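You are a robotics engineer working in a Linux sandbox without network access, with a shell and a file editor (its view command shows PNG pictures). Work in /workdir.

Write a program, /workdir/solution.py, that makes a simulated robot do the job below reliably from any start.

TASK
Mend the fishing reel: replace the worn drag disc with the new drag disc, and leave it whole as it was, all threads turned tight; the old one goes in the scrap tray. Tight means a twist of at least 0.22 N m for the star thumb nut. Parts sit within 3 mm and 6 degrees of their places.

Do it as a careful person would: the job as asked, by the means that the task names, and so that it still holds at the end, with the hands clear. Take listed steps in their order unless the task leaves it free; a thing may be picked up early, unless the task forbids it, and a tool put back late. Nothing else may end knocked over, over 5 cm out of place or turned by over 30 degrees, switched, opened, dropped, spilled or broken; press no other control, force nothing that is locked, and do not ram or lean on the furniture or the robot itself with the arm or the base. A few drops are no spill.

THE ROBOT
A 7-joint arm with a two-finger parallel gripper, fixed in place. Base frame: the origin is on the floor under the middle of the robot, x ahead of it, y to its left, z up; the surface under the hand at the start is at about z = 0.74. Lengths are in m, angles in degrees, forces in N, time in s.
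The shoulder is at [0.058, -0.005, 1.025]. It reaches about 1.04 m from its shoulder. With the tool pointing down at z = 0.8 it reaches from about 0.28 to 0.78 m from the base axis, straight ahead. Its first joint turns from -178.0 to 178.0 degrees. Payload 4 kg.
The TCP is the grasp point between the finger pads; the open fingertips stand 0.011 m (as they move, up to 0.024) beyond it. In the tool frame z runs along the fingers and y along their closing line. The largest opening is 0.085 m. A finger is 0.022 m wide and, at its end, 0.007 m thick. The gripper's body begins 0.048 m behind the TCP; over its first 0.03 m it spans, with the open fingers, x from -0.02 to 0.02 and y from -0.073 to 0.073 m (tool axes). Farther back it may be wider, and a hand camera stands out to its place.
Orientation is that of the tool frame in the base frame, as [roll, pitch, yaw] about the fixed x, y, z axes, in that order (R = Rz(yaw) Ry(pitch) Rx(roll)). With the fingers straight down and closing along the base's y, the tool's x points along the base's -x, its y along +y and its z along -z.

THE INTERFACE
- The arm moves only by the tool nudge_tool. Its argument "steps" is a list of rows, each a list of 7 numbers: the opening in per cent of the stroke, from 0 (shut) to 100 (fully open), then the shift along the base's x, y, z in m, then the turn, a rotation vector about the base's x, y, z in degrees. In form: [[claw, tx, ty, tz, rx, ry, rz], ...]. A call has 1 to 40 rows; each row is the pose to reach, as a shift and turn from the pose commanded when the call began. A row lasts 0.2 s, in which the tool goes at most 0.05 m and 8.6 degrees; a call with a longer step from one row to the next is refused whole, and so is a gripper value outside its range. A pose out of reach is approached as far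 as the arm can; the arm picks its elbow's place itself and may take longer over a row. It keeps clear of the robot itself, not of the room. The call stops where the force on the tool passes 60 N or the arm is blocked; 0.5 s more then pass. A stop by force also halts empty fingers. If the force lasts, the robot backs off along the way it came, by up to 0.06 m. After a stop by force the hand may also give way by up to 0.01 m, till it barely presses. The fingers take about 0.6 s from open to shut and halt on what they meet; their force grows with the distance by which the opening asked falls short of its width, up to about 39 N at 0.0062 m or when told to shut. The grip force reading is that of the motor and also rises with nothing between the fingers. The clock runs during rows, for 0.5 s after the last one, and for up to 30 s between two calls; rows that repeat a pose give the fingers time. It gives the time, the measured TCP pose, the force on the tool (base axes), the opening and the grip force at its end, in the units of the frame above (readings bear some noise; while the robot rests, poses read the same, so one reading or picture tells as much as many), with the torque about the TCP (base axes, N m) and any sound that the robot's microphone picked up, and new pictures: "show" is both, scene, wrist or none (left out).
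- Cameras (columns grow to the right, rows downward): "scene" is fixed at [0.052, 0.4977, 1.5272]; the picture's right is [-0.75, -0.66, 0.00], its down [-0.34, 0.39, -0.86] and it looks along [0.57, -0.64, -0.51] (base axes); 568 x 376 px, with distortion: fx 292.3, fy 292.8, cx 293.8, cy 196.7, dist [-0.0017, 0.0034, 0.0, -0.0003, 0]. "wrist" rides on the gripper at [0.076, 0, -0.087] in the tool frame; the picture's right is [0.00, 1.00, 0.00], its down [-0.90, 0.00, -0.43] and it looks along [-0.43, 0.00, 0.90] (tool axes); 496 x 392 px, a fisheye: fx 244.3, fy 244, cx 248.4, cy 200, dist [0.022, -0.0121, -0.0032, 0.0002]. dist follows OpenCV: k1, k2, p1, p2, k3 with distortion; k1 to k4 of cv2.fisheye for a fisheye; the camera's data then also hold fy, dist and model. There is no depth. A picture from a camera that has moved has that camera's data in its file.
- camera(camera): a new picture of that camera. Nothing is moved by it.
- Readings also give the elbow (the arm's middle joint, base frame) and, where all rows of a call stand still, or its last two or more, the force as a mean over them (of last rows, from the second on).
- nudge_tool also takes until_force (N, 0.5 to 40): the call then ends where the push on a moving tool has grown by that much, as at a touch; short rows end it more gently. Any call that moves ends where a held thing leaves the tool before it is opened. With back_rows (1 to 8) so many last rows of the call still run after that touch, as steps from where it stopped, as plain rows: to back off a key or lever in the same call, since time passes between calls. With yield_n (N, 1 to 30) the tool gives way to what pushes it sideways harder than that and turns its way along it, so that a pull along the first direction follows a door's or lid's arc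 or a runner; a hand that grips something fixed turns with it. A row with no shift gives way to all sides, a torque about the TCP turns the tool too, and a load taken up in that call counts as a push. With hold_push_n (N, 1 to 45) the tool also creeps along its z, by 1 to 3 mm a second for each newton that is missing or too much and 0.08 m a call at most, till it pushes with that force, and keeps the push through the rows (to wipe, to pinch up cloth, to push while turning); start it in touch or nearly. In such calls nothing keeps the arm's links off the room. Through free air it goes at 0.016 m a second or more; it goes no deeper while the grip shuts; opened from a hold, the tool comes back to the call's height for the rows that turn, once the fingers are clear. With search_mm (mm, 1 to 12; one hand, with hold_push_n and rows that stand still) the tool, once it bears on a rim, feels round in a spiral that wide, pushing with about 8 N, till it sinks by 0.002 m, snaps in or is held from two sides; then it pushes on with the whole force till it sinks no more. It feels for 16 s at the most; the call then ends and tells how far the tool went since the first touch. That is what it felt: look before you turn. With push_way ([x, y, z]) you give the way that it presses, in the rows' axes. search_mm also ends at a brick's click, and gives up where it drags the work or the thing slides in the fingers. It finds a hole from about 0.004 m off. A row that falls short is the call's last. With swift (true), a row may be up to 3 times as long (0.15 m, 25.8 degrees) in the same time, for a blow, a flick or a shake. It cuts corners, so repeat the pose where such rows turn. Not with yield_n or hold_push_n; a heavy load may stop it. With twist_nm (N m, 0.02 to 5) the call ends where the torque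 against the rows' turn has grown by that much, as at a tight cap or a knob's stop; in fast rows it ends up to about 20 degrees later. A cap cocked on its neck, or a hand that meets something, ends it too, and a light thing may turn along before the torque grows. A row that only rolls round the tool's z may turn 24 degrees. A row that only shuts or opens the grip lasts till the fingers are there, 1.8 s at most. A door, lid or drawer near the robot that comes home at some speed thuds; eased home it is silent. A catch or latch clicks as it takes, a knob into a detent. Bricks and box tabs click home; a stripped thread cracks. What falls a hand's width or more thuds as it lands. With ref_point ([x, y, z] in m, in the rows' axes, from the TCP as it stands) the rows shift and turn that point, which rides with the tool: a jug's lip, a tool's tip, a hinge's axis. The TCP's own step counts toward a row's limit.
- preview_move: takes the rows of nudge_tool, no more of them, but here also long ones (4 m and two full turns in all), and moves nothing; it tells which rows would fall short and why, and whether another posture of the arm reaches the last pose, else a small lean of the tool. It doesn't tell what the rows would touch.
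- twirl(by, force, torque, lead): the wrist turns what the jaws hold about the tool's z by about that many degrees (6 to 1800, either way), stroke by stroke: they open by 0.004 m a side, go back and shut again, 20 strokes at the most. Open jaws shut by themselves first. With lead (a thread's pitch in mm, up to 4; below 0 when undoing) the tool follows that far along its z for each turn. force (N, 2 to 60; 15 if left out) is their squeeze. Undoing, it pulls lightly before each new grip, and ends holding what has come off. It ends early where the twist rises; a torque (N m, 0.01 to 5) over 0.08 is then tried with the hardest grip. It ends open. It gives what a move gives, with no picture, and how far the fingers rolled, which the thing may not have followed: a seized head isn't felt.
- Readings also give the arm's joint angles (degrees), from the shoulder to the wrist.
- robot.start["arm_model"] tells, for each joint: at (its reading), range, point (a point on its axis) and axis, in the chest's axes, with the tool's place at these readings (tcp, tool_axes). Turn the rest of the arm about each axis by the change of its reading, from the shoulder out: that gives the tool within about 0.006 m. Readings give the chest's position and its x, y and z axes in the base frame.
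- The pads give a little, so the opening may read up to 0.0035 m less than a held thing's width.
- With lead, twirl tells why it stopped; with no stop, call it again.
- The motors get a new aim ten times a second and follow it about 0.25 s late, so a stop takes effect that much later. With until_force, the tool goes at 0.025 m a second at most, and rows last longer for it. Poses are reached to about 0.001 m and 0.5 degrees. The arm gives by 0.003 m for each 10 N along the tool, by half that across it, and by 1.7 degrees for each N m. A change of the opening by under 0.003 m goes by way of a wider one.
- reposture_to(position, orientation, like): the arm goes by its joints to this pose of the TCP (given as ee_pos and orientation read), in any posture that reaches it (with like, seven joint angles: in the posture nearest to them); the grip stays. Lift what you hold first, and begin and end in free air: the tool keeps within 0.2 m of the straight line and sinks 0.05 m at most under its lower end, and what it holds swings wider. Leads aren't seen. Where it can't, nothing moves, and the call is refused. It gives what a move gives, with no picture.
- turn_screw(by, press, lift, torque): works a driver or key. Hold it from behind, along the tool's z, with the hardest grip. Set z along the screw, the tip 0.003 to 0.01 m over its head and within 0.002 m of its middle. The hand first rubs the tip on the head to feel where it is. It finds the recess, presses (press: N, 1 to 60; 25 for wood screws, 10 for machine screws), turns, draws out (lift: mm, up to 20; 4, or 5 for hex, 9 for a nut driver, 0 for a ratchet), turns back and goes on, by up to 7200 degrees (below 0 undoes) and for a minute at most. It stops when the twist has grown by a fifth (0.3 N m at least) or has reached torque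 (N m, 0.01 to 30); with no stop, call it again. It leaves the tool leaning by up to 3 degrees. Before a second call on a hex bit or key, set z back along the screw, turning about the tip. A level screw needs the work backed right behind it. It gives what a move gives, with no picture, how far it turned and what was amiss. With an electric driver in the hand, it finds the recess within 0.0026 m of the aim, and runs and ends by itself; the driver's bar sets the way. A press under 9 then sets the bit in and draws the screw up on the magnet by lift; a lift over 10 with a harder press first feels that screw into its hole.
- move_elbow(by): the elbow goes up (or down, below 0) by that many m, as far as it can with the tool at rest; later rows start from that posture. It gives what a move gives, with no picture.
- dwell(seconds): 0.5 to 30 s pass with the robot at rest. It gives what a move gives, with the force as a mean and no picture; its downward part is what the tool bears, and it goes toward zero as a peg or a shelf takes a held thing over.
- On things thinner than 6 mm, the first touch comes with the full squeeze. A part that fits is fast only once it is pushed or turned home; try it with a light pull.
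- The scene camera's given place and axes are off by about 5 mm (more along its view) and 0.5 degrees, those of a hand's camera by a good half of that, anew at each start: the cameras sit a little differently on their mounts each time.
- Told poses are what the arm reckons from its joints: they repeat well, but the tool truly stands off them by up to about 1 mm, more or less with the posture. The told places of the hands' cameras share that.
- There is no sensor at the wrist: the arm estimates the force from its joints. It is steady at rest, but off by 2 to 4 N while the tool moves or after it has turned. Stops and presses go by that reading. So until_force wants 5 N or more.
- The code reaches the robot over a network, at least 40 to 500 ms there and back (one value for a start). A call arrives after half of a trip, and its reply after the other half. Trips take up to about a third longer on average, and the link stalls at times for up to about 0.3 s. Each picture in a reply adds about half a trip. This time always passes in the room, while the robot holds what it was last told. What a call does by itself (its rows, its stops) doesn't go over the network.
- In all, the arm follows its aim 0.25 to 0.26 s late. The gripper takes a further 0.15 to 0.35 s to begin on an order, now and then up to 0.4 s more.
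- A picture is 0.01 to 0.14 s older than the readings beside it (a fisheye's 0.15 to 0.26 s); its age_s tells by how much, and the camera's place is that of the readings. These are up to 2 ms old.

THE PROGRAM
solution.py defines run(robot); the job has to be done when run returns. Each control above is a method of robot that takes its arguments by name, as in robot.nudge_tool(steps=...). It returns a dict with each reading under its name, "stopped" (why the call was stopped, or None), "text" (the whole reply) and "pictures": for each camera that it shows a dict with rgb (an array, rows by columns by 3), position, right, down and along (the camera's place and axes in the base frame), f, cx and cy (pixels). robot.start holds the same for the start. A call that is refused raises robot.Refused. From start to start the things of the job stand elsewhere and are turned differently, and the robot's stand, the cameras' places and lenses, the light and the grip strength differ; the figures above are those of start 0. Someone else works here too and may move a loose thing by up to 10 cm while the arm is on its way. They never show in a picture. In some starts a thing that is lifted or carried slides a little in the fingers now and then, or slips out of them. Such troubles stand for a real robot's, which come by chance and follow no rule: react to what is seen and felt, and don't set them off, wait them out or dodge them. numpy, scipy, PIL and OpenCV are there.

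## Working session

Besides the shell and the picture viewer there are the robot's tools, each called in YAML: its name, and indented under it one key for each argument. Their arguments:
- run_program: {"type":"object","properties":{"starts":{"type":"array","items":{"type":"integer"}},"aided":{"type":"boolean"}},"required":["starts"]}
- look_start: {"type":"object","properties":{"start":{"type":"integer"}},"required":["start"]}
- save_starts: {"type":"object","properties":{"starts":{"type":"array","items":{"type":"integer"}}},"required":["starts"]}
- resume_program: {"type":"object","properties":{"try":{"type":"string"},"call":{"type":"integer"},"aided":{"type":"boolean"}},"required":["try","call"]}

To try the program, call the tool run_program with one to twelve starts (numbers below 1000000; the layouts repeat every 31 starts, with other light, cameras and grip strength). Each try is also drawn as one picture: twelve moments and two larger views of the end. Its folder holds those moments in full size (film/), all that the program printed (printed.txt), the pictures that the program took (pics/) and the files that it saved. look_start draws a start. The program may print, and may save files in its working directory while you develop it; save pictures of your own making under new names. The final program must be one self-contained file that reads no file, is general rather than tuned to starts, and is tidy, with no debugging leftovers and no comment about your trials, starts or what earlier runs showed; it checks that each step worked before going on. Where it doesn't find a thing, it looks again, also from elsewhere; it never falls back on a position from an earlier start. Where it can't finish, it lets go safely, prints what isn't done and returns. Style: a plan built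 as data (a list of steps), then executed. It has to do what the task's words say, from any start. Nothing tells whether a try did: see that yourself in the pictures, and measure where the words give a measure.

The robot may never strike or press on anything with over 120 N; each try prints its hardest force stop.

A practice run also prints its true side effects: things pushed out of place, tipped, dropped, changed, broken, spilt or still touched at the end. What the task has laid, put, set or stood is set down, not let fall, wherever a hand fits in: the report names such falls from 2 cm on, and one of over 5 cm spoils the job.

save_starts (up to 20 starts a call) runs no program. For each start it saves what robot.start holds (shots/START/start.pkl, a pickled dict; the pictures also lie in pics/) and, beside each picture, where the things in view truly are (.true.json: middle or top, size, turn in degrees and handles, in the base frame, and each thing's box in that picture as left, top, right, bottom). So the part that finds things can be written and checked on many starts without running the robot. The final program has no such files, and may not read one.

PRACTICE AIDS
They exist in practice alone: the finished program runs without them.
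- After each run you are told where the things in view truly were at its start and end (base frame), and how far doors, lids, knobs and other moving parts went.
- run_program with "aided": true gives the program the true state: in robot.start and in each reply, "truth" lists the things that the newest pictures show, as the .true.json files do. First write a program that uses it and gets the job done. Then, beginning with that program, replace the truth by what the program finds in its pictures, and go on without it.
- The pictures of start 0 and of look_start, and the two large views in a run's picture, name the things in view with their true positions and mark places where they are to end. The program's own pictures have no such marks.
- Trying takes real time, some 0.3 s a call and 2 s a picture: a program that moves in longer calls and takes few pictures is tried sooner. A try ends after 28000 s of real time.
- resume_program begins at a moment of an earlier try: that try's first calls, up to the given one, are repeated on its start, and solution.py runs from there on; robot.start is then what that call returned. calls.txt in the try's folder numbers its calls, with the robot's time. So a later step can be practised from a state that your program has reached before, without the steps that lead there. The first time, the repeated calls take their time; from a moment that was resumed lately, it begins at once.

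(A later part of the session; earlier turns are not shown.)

View /workdir/pics/m_scene0.png

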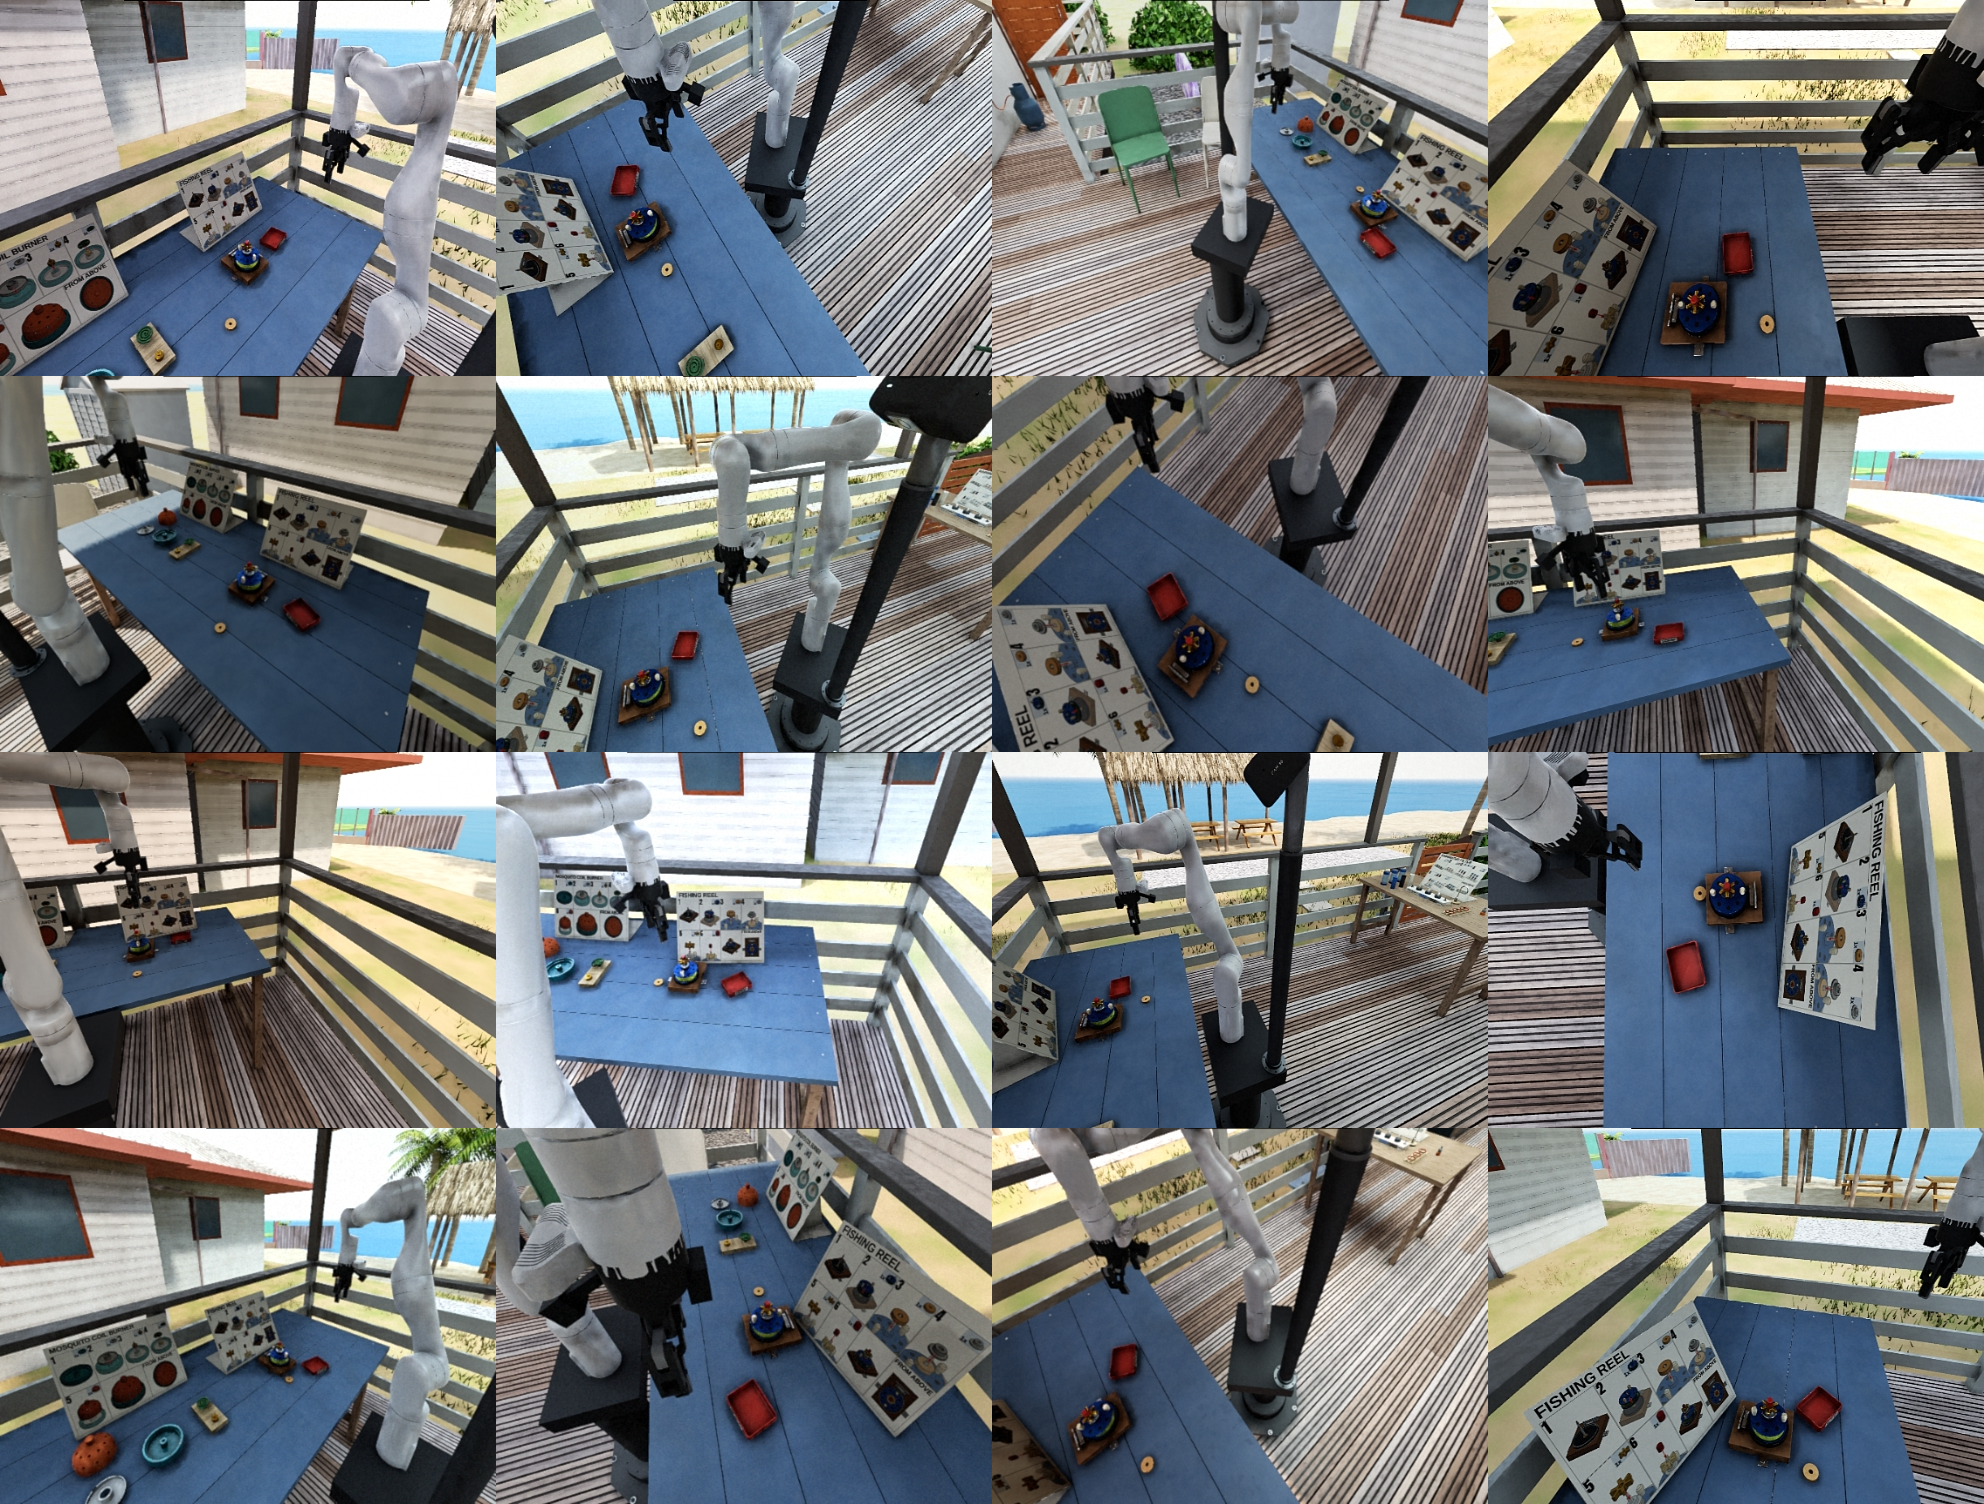

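View /workdir/pics/m_wrist0.png

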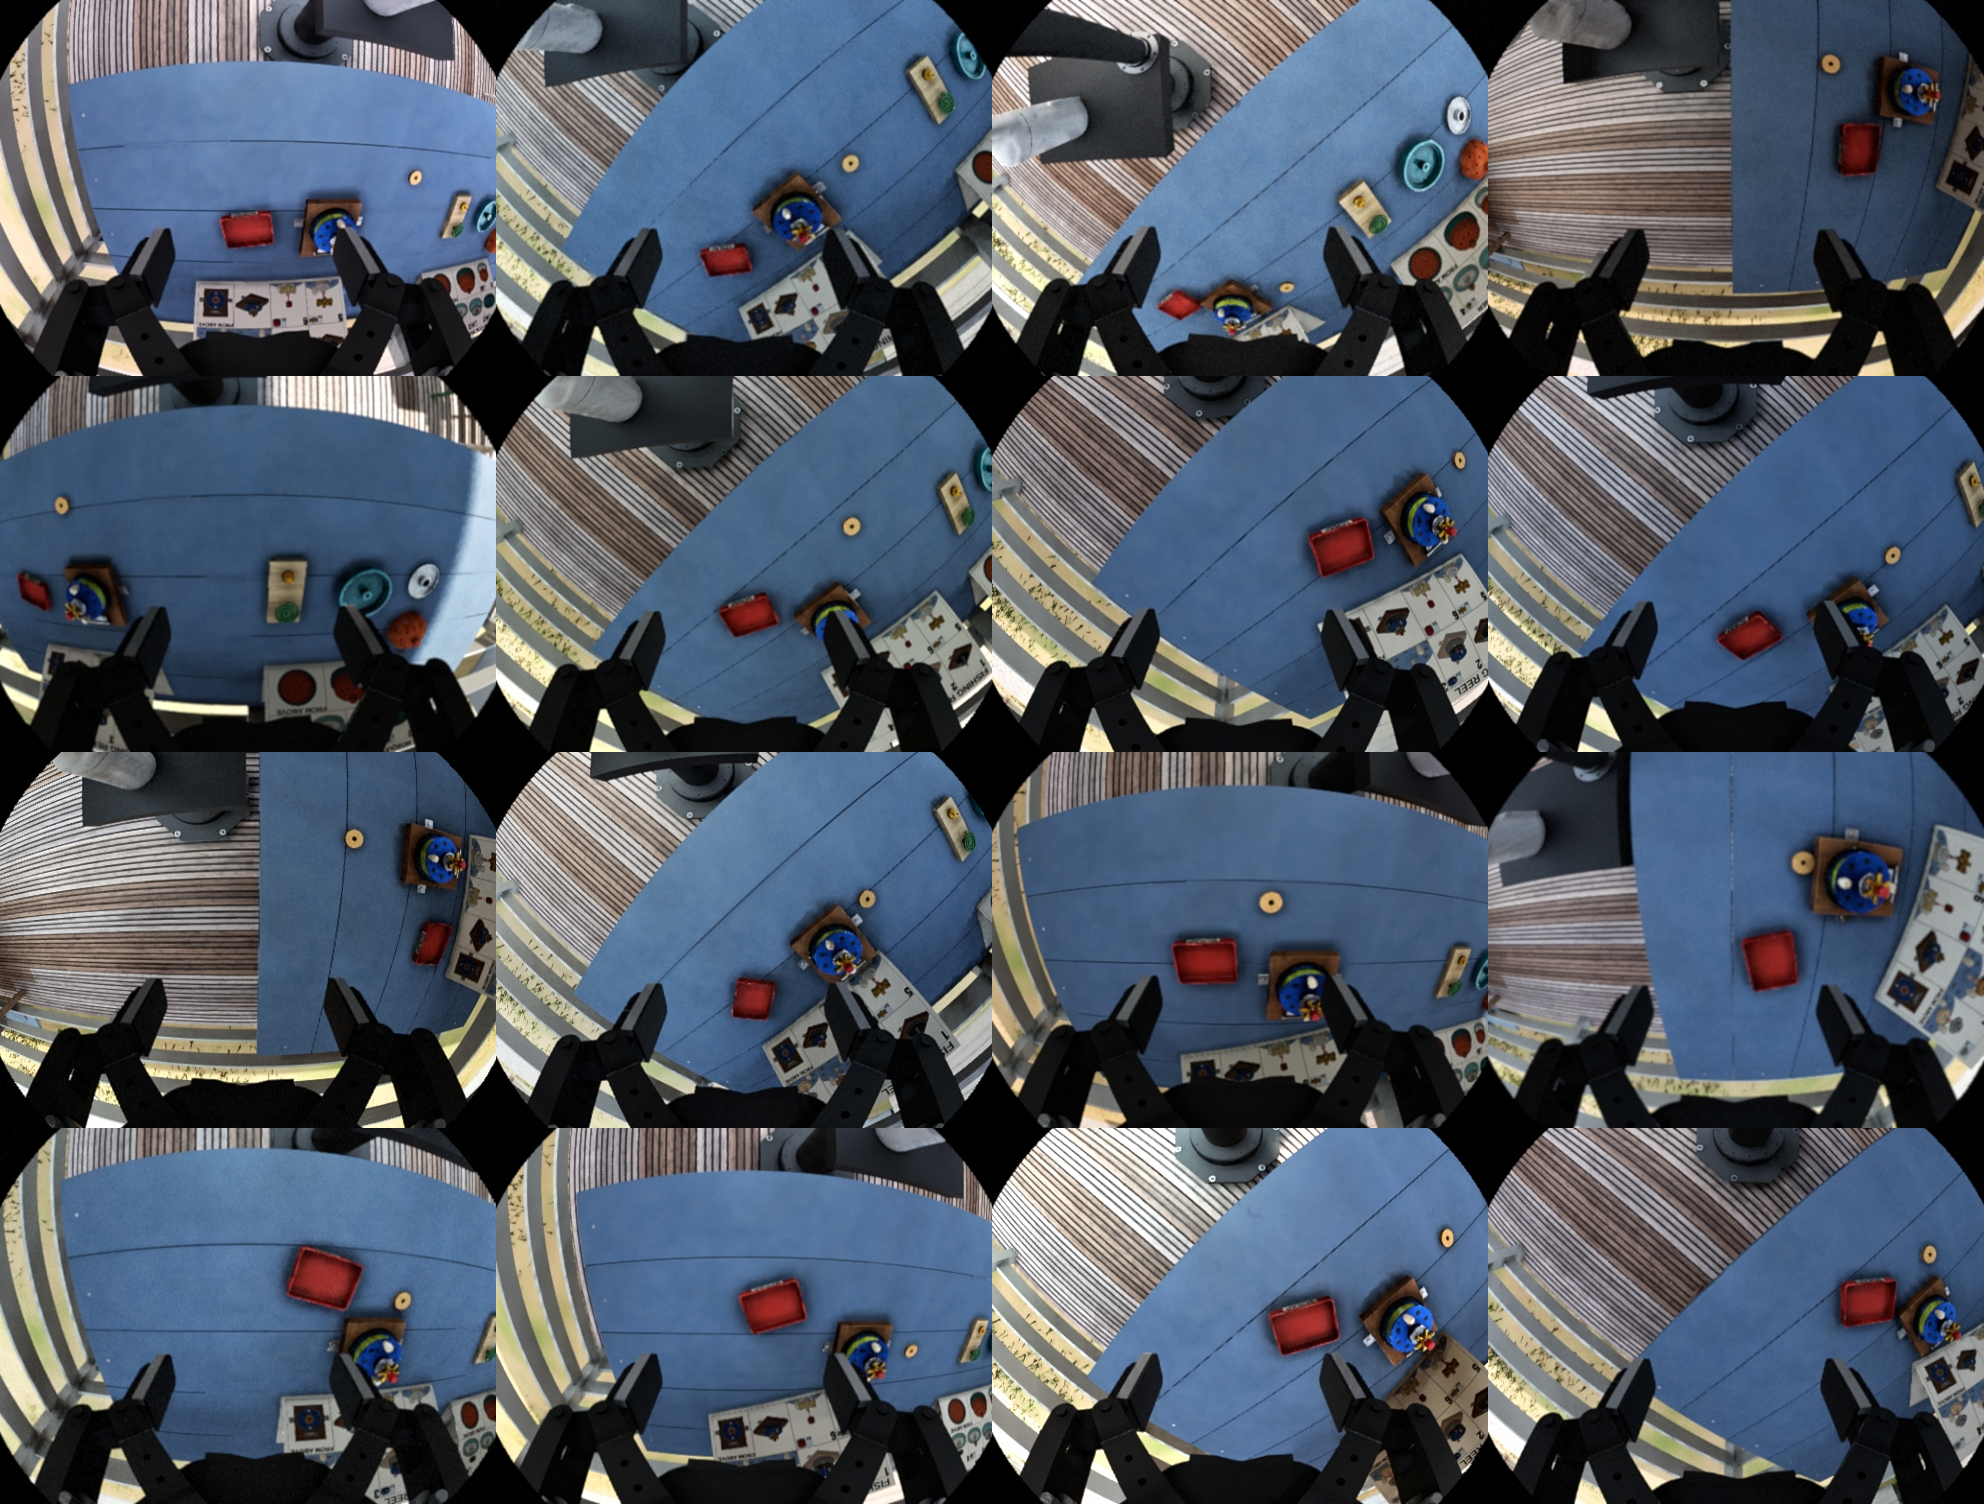

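```bash
mkdir -p /workdir/dev; cd /workdir; cat > dev/lib0.py <<'EOF'
import numpy as np, cv2, pickle
from scipy.spatial.transform import Rotation as Rot

def down(yaw_deg, tilt=0.0):
    """yaw: direction in which the camera looks; tilt>0 leans the fingers that way."""
    R0 = np.diag([-1.0, 1.0, -1.0])
    return Rot.from_euler('z', yaw_deg, degrees=True).as_matrix() @ Rot.from_euler('y', -tilt, degrees=True).as_matrix() @ R0

class Arm:
    def __init__(s, robot):
        s.r = robot; s.last = robot.start; s.sync(); s.claw = min(100, robot.start['finger_gap']/0.085*100); s.n=0
        s.truth={}; s.note(robot.start)
    def note(s, rep):
        s.last = rep
        for t in rep.get('truth', []) or []:
            s.truth[t['name']] = t
    def sync(s):
        s.p = np.array(s.last['ee_pos'], float)
        s.R = Rot.from_euler('xyz', s.last['orientation'], degrees=True).as_matrix()
    def log(s, tag):
        r = s.last
        print(tag, '| t', r['clock'], 'p', r['ee_pos'], 'o', r['orientation'], 'F', r['ft_force'], 'T', r['ft_torque'], 'gap', r['finger_gap'], r['finger_force'], 'j7', r['joint angles'][6], 'stop', r['stopped'])
    def move(s, p=None, R=None, claw=None, step=0.04, ang=8.0, hold=0, tag='move', **kw):
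        p = s.p if p is None else np.array(p, float)
        R = s.R if R is None else R
        claw = s.claw if claw is None else claw
        d = p - s.p
        rv = np.degrees(Rot.from_matrix(R @ s.R.T).as_rotvec())
        n = max(1, int(np.ceil(np.linalg.norm(d)/step)), int(np.ceil(np.linalg.norm(rv)/ang)))
        rows = [[claw, *(d*(i+1)/n), *(rv*(i+1)/n)] for i in range(n)]
        rows += [rows[-1]]*hold
        rep = s.r.nudge_tool(steps=[[float(x) for x in r] for r in rows], **kw)
        s.note(rep); s.claw = claw
        if rep['stopped']: s.sync()
        else: s.p, s.R = p, R
        s.log(tag)
        return rep
    def pic(s, name, cam='wrist'):
        rep = s.r.camera(camera=cam)
        for t in rep.get('truth', []) or []:
            s.truth[t['name']] = t
        d = dict(rep['pictures'][cam]); d['ee_pos']=s.last['ee_pos']; d['orientation']=s.last['orientation']; d['truth']=rep.get('truth'); d['gap']=s.last['finger_gap']
        pickle.dump(d, open(f'{name}.pkl','wb'))
        return d
EOF
cat dev/lib0.py > solution.py; cat >> solution.py <<'EOF'

def run(robot):
    a = Arm(robot)
    print(robot.start.get('truth'))
    c = np.array(a.truth['reel spool']['centre'])
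    a.move([c[0]-0.05, c[1]-0.15, 1.12], down(0, 15)); a.pic('leaf1')
    print(a.last['text']); print(a.last.keys())
    print(a.truth.get('reel leaflet'))
    L = a.truth.get('reel leaflet')
    lc = np.array(L['centre']) if L else c+[0.22,-0.1,0.07]
    for i,(dy,dz,dx) in enumerate([(-0.1,0.16,-0.05),(0.1,0.16,-0.05),(0.1,0.08,-0.12),(-0.1,0.08,-0.12)]):
        a.move([lc[0]+dx, lc[1]+dy, lc[2]+dz], down(0, 20)); a.pic(f'leaf{i+2}')
    a.move([c[0], c[1], 0.96], down(0,0)); a.pic('top96')
    a.move([c[0], c[1], 0.89], down(0,0)); a.pic('top89')
    a.move([c[0]-0.04, c[1], 0.88], down(0,35)); a.pic('side35')
    a.move([c[0]-0.04, c[1], 0.92], down(0,0))
    a.move([c[0], c[1]-0.03, 0.92], down(80,0))
    a.move([c[0], c[1]-0.03, 0.885], down(80,40)); a.pic('sideb')
    a.move([c[0], c[1]-0.06, 0.87], down(80,55)); a.pic('sidec')
    a.move([c[0], c[1]-0.06, 0.95], down(80,0))
    a.move([c[0], c[1]+0.076, 0.89], down(90,0)); a.pic('above')
EOF
```

```text
(no output)
```

run_program:
  starts: [0]
  aided: true

```text
start 0: the program ran to its end; ended at 33 s after 25 calls; force stops 0; side effects: none; picture: runs/003_start0/film.png
truly, at the start (base frame, m): reel spool middle [0.61, -0.08, 0.799], turned -90.0 degrees; new drag disc middle [0.483, 0.136, 0.744], turned -70.0 degrees; pressure plate middle [0.61, -0.08, 0.826], turned -90.0 degrees; star thumb nut middle [0.61, -0.08, 0.839], turned -90.0 degrees; spindle cap middle [0.61, -0.08, 0.856], turned -90.0 degrees; reel scrap top [0.624, -0.277, 0.744], turned -81.0 degrees
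truly, at the end (base frame, m): reel spool middle [0.61, -0.08, 0.799], turned -90.0 degrees; new drag disc middle [0.483, 0.136, 0.744], turned -70.0 degrees; pressure plate middle [0.61, -0.08, 0.826], turned -90.0 degrees; star thumb nut middle [0.61, -0.08, 0.839], turned -90.0 degrees; spindle cap middle [0.61, -0.08, 0.856], turned -90.0 degrees; reel scrap top [0.624, -0.277, 0.744], turned -81.0 degrees; scrap tray middle [0.624, -0.277, 0.751], turned -81.0 degrees; reel leaflet middle [0.912, -0.214, 0.873], turned -89.0 degrees; mosquito coil middle [0.645, 0.355, 0.778], turned -90.0 degrees; coil pin middle [0.565, 0.355, 0.768], turned -90.0 degrees; coil rest middle [0.61, 0.355, 0.761], turned -90.0 degrees
9
ee_pos: [0.5606, -0.2298, 1.1191]
orientation: [179.9, 15.0, 179.9]
ft_force: [0.8, -1.9, 1.2]
ft_torque: [0.45, 0.08, 0.12]
finger_gap: 0.0853
finger_force: 0.2
joint angles: [-17.8, 23.3, 18.6, 66.2, -16.0, 79.3, -144.6]
elbow: [0.219, -0.057, 1.41]
joints allow a turn about the tool's z of: [30.0, -360.0]
chest position: [-0.0, -0.0, 1.0247]
chest axes: [[1.0, 0.0, 0.0], [0.0, 1.0, 0.0], [0.0, 0.0, 1.0]]
dict_keys(['stopped', 'text', 'clock', 'ee_pos', 'orientation', 'ft_force', 'ft_torque', 'finger_gap', 'finger_force', 'joint angles', 'elbow', "joints allow a turn about the tool's z of", 'chest position', 'chest axes', 'truth', 'pictures'])
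None
move | t 5.0 p [0.7799, -0.2797, 1.0289] o [-179.9, 20.3, -179.9] F [1.8, -1.8, 0.2] T [0.12, 0.14, 0.18] gap 0.0853 0.0 j7 -156.6 stop None
move | t 7.5 p [0.7798, -0.0807, 1.0287] o [-179.7, 20.2, -180.0] F [2.4, -1.7, -0.2] T [0.31, 0.26, -0.03] gap 0.0853 0.0 j7 -163.2 stop None
move | t 9.9 p [0.7101, -0.0801, 0.9494] o [-179.9, 20.1, -179.9] F [2.7, -1.7, 0.4] T [0.19, 0.48, 0.17] gap 0.0853 0.0 j7 -155.0 stop None
move | t 12.1 p [0.7105, -0.2797, 0.949] o [179.9, 20.1, -179.8] F [1.4, -1.9, -0.6] T [0.23, 0.31, 0.07] gap 0.0853 0.1 j7 -138.3 stop None
move | t 14.6 p [0.6108, -0.0808, 0.9606] o [180.0, 0.1, 180.0] F [1.5, 0.5, -0.3] T [-0.09, 0.18, -0.01] gap 0.0853 0.1 j7 -158.7 stop None
move | t 16.0 p [0.6109, -0.0802, 0.8908] o [179.9, 0.1, 180.0] F [1.6, -1.8, 0.9] T [0.13, 0.22, 0.11] gap 0.0853 0.1 j7 -156.7 stop None
move | t 18.6 p [0.5708, -0.0796, 0.88] o [179.8, 34.9, 179.9] F [0.3, -1.6, -0.1] T [0.29, -0.06, 0.27] gap 0.0853 0.1 j7 -116.9 stop None
move | t 22.1 p [0.5704, -0.0801, 0.92] o [-179.9, -0.1, 180.0] F [2.1, -0.9, -0.2] T [0.28, 0.15, 0.11] gap 0.0853 0.0 j7 -152.6 stop None
move | t 25.0 p [0.6102, -0.1099, 0.9199] o [179.8, -0.1, -99.9] F [-1.5, -0.3, -0.3] T [-0.15, -0.34, -0.09] gap 0.0853 0.1 j7 -80.7 stop None
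move | t 26.8 p [0.61, -0.1103, 0.8853] o [-179.9, 39.9, -99.7] F [-2.5, -2.3, -1.9] T [0.35, -0.35, -0.27] gap 0.0853 0.0 j7 -55.0 stop None
move | t 28.2 p [0.6099, -0.1392, 0.8699] o [-179.6, 55.1, -99.6] F [-1.3, -3.1, -0.8] T [0.11, -0.16, -0.27] gap 0.0853 0.0 j7 -49.7 stop None
move | t 30.6 p [0.6097, -0.1404, 0.9503] o [-180.0, 0.2, -100.4] F [-0.8, -1.8, -0.4] T [0.19, -0.21, -0.2] gap 0.0853 0.0 j7 -78.5 stop None
move | t 32.1 p [0.61, -0.0041, 0.8897] o [179.9, 0.0, -90.0] F [-2.3, -2.1, -1.1] T [0.07, -0.53, -0.04] gap 0.0853 0.1 j7 -82.3 stop None
```

```bash
cd /workdir; ls runs/003_start0 runs/003_start0/*/; cat > dev/mont.py <<'EOF'
import sys,pickle,cv2,numpy as np
out=sys.argv[1]; sc=float(sys.argv[2]); cols=int(sys.argv[3]); fs=sys.argv[4:]
crop=None
if fs[0].startswith('crop='):
    crop=list(map(int,fs[0][5:].split(','))); fs=fs[1:]
ims=[]
for f in fs:
    im=pickle.load(open(f,'rb'))['rgb'][...,::-1].copy() if f.endswith('pkl') else cv2.imread(f)
    if crop: im=im[crop[1]:crop[3],crop[0]:crop[2]]
    im=cv2.resize(im,None,fx=sc,fy=sc,interpolation=cv2.INTER_CUBIC)
    cv2.putText(im,'/'.join(f.split('/')[-2:])[-30:],(5,15),0,0.45,(0,255,255),1)
    ims.append(im)
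while len(ims)%cols: ims.append(np.zeros_like(ims[0]))
cv2.imwrite(out,np.vstack([np.hstack(ims[i:i+cols]) for i in range(0,len(ims),cols)]))
EOF
R=runs/003_start0; python3 dev/mont.py pics/a.png 2 2 $R/leaf[2-5].pkl;  python3 dev/mont.py pics/b.png 3 3 crop=140,90,360,330 $R/{top96,top89,side35,sideb,sidec,above}.pkl; python3 -c "
import cv2; cv2.imwrite('pics/a.png',cv2.imread('pics/a.png')[::-1,::-1]);cv2.imwrite('pics/b.png',cv2.imread('pics/b.png')[::-1,::-1])"
```

```text
runs/003_start0:
above.pkl
calls.txt
film
film.png
leaf1.pkl
leaf2.pkl
leaf3.pkl
leaf4.pkl
leaf5.pkl
pics
printed.txt
side35.pkl
sideb.pkl
sidec.pkl
solution.py
top89.pkl
top96.pkl

runs/003_start0/film/:
00_0s.png
01_5s.png
02_5s.png
03_10s.png
04_10s.png
05_16s.png
06_16s.png
07_22s.png
08_22s.png
09_28s.png
10_28s.png
11_33s.png

runs/003_start0/pics/:
000_scene.json
000_scene.png
000_wrist.json
000_wrist.png
002_wrist.json
002_wrist.png
005_wrist.json
005_wrist.png
007_wrist.json
007_wrist.png
009_wrist.json
009_wrist.png
012_wrist.json
012_wrist.png
014_wrist.json
014_wrist.png
017_wrist.json
017_wrist.png
019_wrist.json
019_wrist.png
024_wrist.json
024_wrist.png
027_wrist.json
027_wrist.png
030_wrist.json
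030_wrist.png
```

View /workdir/pics/a.png

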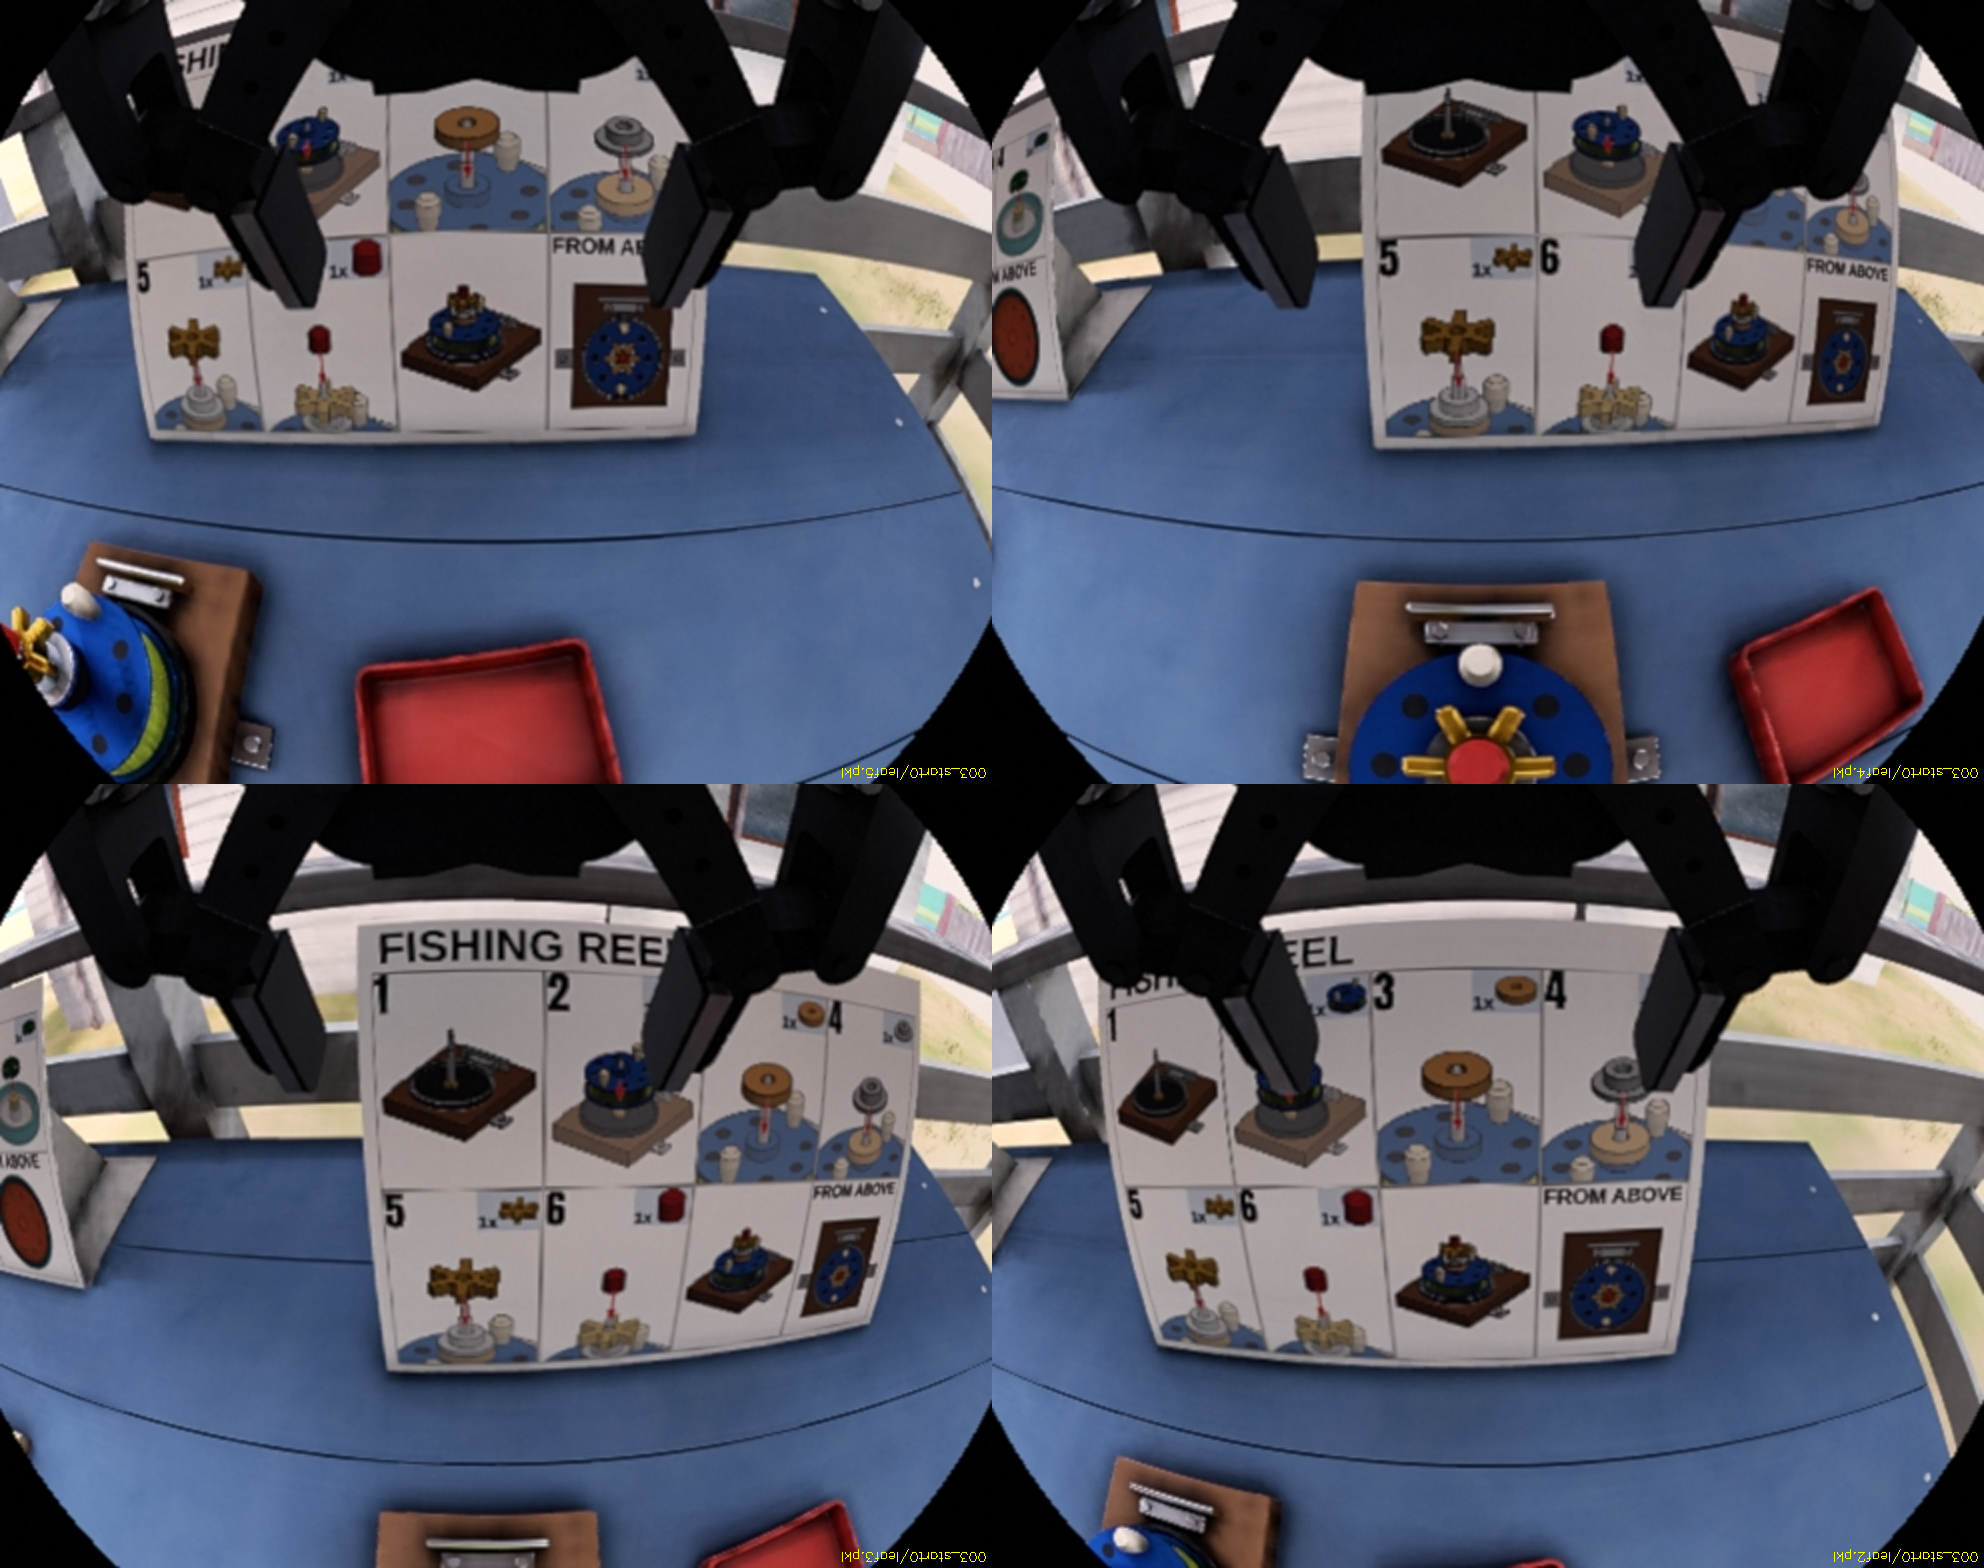

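View /workdir/pics/b.png

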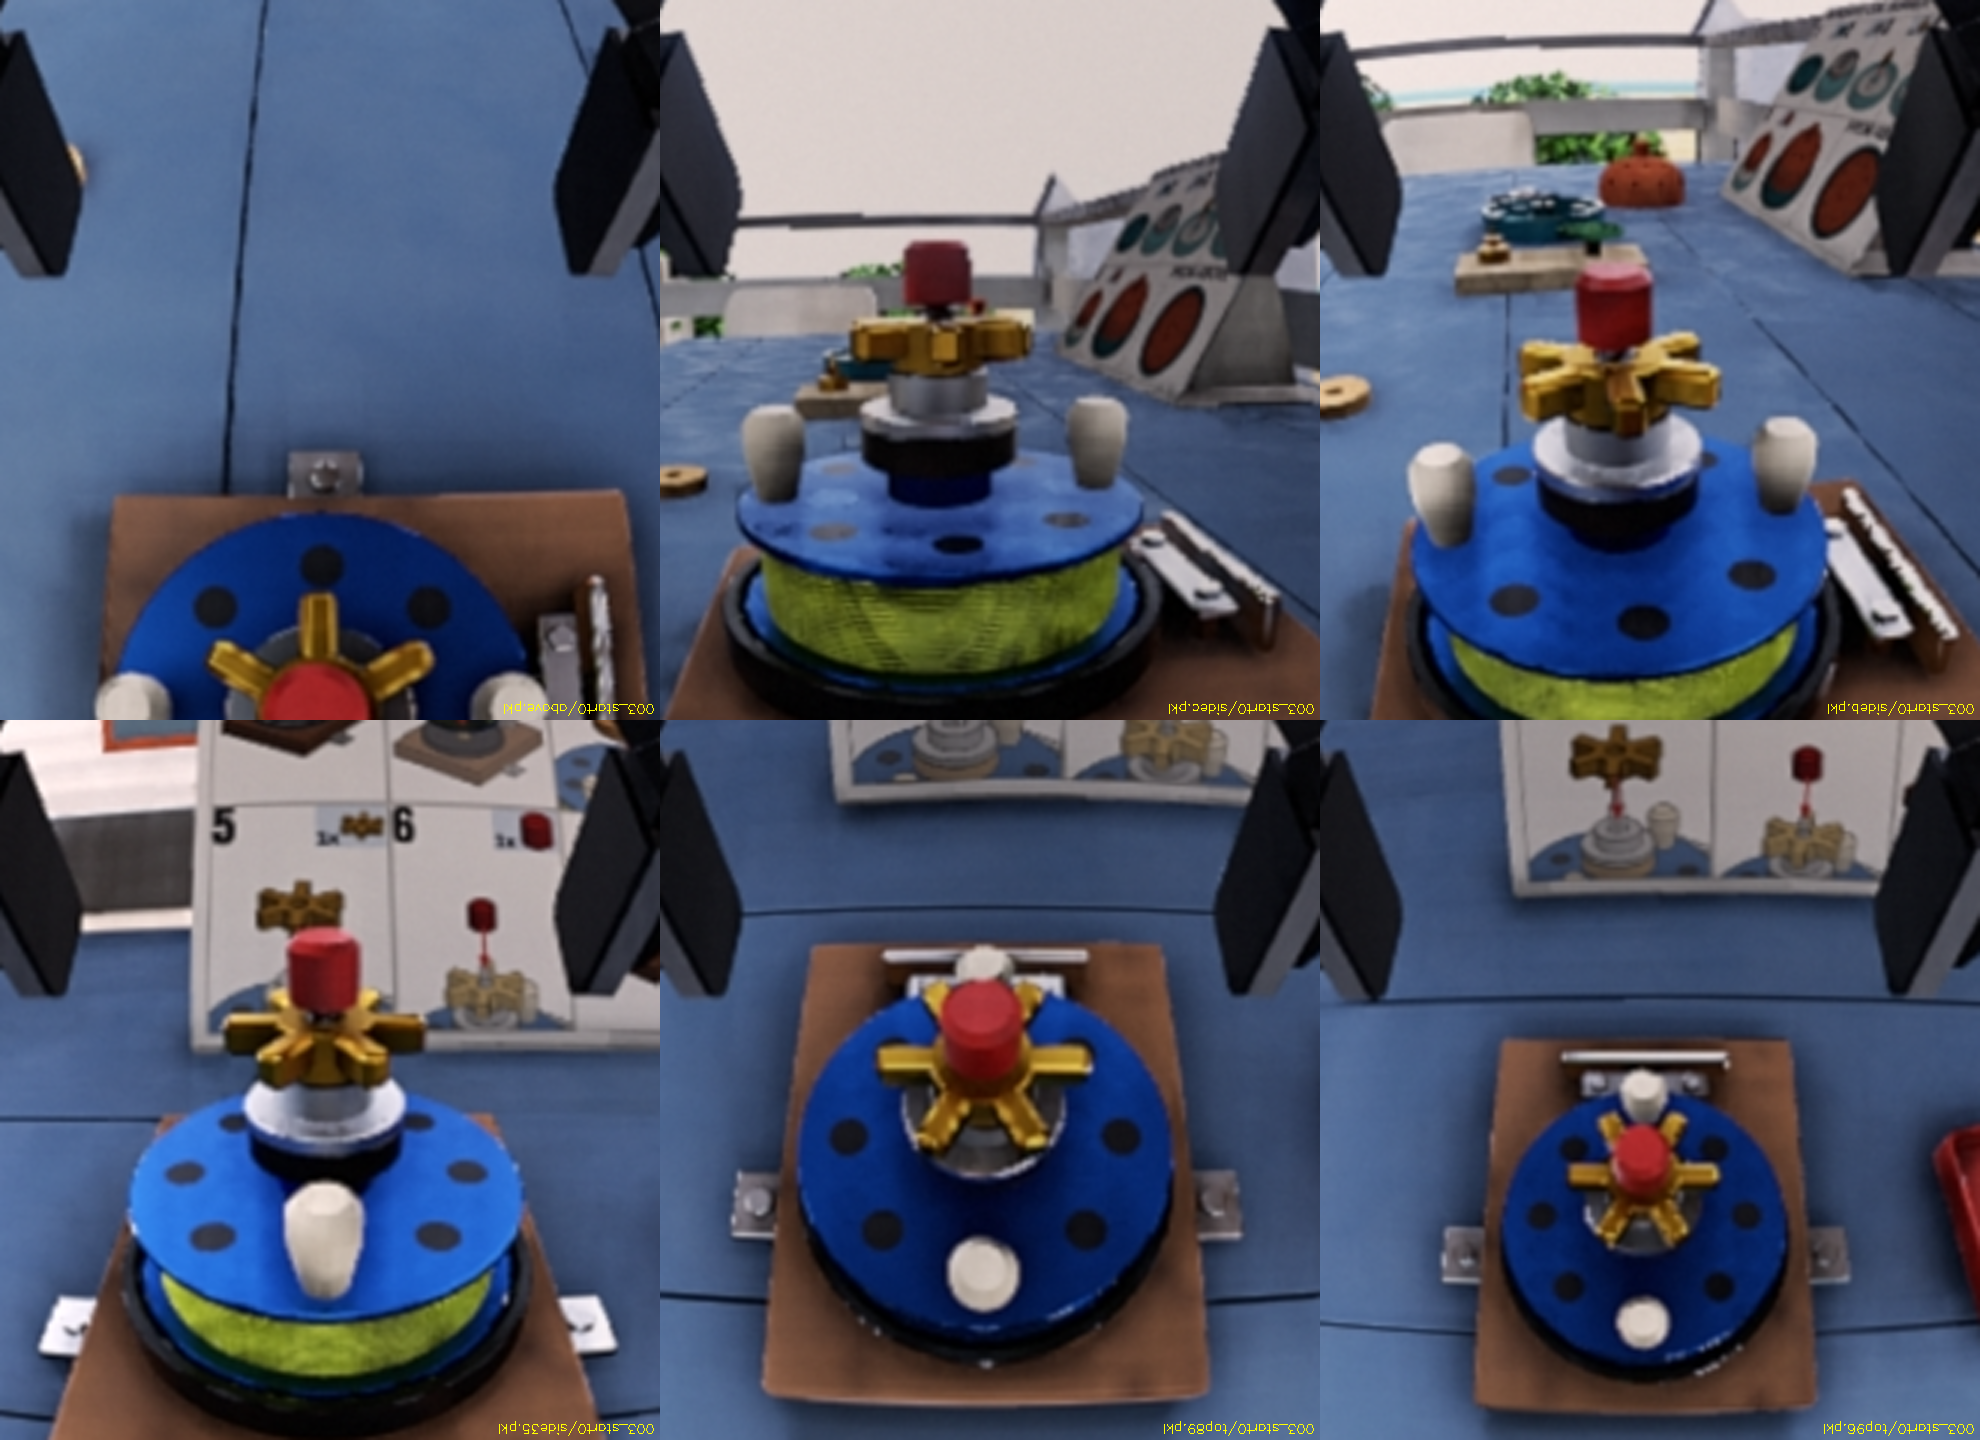

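```bash
cd /workdir; cat >> dev/lib0.py <<'EOF'
def pct(g): return g/0.085*100
def tr(a,*names):
    for n in names:
        t=a.truth.get(n)
        if t: print('   T',n,t.get('centre'),t.get('yaw'),t.get('tilt'),t.get('foot_top_z'))
def extra(rep):
    keys=('clock','ee_pos','orientation','ft_','finger_','joint','elbow','chest')
    print('   X',[l for l in rep['text'].split('\n') if not l.startswith(keys)])
EOF
cat dev/lib0.py > solution.py; cat >> solution.py <<'EOF'

def run(robot):
    a = Arm(robot)
    c = np.array(a.truth['reel spool']['centre'])
    x,y=c[:2]
    a.move([0.45,-0.1,0.80], down(0))
    for g in (0.0,0.02,0.04,0.06,0.085):
        a.move([0.45,-0.1,0.775], claw=pct(g),hold=4)
        a.move([0.45,-0.1,0.74], step=0.001, until_force=5,tag=f'touch{g}'); extra(a.last)
        a.move([0.45,-0.1,0.775], down(0))
    a.move([0.45,-0.1,0.92], down(0),claw=pct(0.035))
    a.move([x,y,0.92])
    a.move([x,y,0.876],hold=2); a.pic('cap0')
    a.move(claw=0,hold=3,tag='grip'); a.pic('cap1'); extra(a.last)
    for i in range(8):
        a.move(a.p+[0,0,0.002],hold=2,tag='pull'); extra(a.last)
    a.move([x,y,0.91]); a.pic('cap2'); tr(a,'spindle cap')
EOF
```

```text
(no output)
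```

run_program:
  starts: [0]
  aided: true

```text
start 0: the program ran to its end; ended at 58 s after 32 calls; force stops 0; side effects: reel cap is still touched; picture: runs/004_start0/film.png
truly, at the start (base frame, m): reel spool middle [0.61, -0.08, 0.799], turned -90.0 degrees; new drag disc middle [0.483, 0.136, 0.744], turned -70.0 degrees; pressure plate middle [0.61, -0.08, 0.826], turned -90.0 degrees; star thumb nut middle [0.61, -0.08, 0.839], turned -90.0 degrees; spindle cap middle [0.61, -0.08, 0.856], turned -90.0 degrees; reel scrap top [0.624, -0.277, 0.744], turned -81.0 degrees
truly, at the end (base frame, m): reel spool middle [0.61, -0.08, 0.799], turned -90.0 degrees; new drag disc middle [0.483, 0.136, 0.744], turned -70.0 degrees; pressure plate middle [0.61, -0.08, 0.826], turned -90.0 degrees; star thumb nut middle [0.61, -0.08, 0.839], turned -90.0 degrees; spindle cap middle [0.61, -0.08, 0.89], turned -90.0 degrees; worn drag disc middle [0.61, -0.08, 0.815], turned -90.0 degrees; reel scrap top [0.624, -0.277, 0.744], turned -81.0 degrees; scrap tray middle [0.624, -0.277, 0.751], turned -81.0 degrees; reel leaflet middle [0.912, -0.214, 0.873], turned -89.0 degrees
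on the row's line, as far along as the tool got"]
move | t 38.6 p [0.4498, -0.0998, 0.7747] o [-180.0, 0.2, -179.6] F [-0.4, 0.0, -0.4] T [0.01, 0.07, -0.15] gap 0.0848 0.0 j7 -149.9 stop None
move | t 40.1 p [0.4493, -0.1007, 0.92] o [180.0, 0.5, -179.4] F [0.6, 1.3, -1.5] T [-0.32, 0.2, -0.21] gap 0.0352 0.2 j7 -156.3 stop None
move | t 42.0 p [0.6094, -0.0797, 0.9189] o [-180.0, 0.2, -179.5] F [0.0, -0.4, -0.4] T [-0.04, 0.11, 0.17] gap 0.0352 0.0 j7 -162.0 stop None
move | t 43.5 p [0.6097, -0.0803, 0.8756] o [-180.0, 0.4, -179.5] F [-0.6, 1.1, 2.2] T [-0.07, 0.14, 0.19] gap 0.0352 0.1 j7 -161.9 stop None
grip | t 45.7 p [0.6097, -0.0807, 0.8759] o [-180.0, 0.4, -179.5] F [-0.1, -0.1, 1.0] T [-0.09, 0.09, 0.09] gap 0.016 39.0 j7 -161.9 stop None
   X ['mean force: [-0.3, 0.39, 1.34]']
pull | t 47.3 p [0.6097, -0.0807, 0.8759] o [-180.0, 0.4, -179.5] F [0.4, 0.7, -4.6] T [-0.14, 0.02, -0.01] gap 0.016 38.2 j7 -161.8 stop None
   X ['mean force: [0.57, 0.26, -3.79]']
pull | t 48.6 p [0.6098, -0.0806, 0.8802] o [-180.0, 0.4, -179.5] F [-1.5, -0.2, -1.4] T [0.01, -0.28, -0.01] gap 0.016 38.9 j7 -161.9 stop None
   X ['mean force: [-1.18, 0.31, -0.69]', 'heard: pop']
pull | t 49.9 p [0.6097, -0.0807, 0.8817] o [-180.0, 0.4, -179.5] F [0.8, 0.8, -0.3] T [0.02, 0.3, -0.17] gap 0.016 38.8 j7 -161.9 stop None
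   X ['mean force: [0.46, 0.4, -0.58]']
pull | t 51.2 p [0.6099, -0.0806, 0.8837] o [-180.0, 0.4, -179.5] F [1.5, 1.3, -0.1] T [-0.01, 0.29, -0.07] gap 0.016 38.9 j7 -162.0 stop None
   X ['mean force: [0.57, 1.27, -0.37]']
pull | t 52.5 p [0.6099, -0.0808, 0.8855] o [-180.0, 0.4, -179.5] F [-1.7, 0.1, -0.6] T [0.09, -0.15, -0.15] gap 0.016 38.9 j7 -162.0 stop None
   X ['mean force: [-0.92, -0.07, -0.44]']
pull | t 53.8 p [0.6097, -0.0806, 0.8874] o [-180.0, 0.4, -179.5] F [0.1, -1.3, -0.3] T [0.33, 0.05, -0.09] gap 0.016 38.7 j7 -162.0 stop None
   X ['mean force: [-0.09, -0.72, -0.47]']
pull | t 55.1 p [0.6095, -0.0807, 0.8895] o [-180.0, 0.4, -179.5] F [-1.0, 0.3, -0.5] T [-0.06, -0.01, -0.21] gap 0.016 38.7 j7 -162.0 stop None
   X ['mean force: [-0.15, 0.64, -0.24]']
pull | t 56.4 p [0.6096, -0.0806, 0.8914] o [-180.0, 0.4, -179.5] F [-0.7, 2.1, 0.7] T [-0.38, -0.14, -0.18] gap 0.016 38.8 j7 -162.1 stop None
   X ['mean force: [-0.81, 2.0, -0.13]']
move | t 57.4 p [0.6098, -0.0801, 0.9099] o [-180.0, 0.4, -179.5] F [-1.4, 0.9, -0.3] T [-0.25, -0.22, -0.07] gap 0.016 38.7 j7 -162.4 stop None
   T spindle cap [0.61, -0.08, 0.89] -90.0 0 [0.883, 0.898]
```

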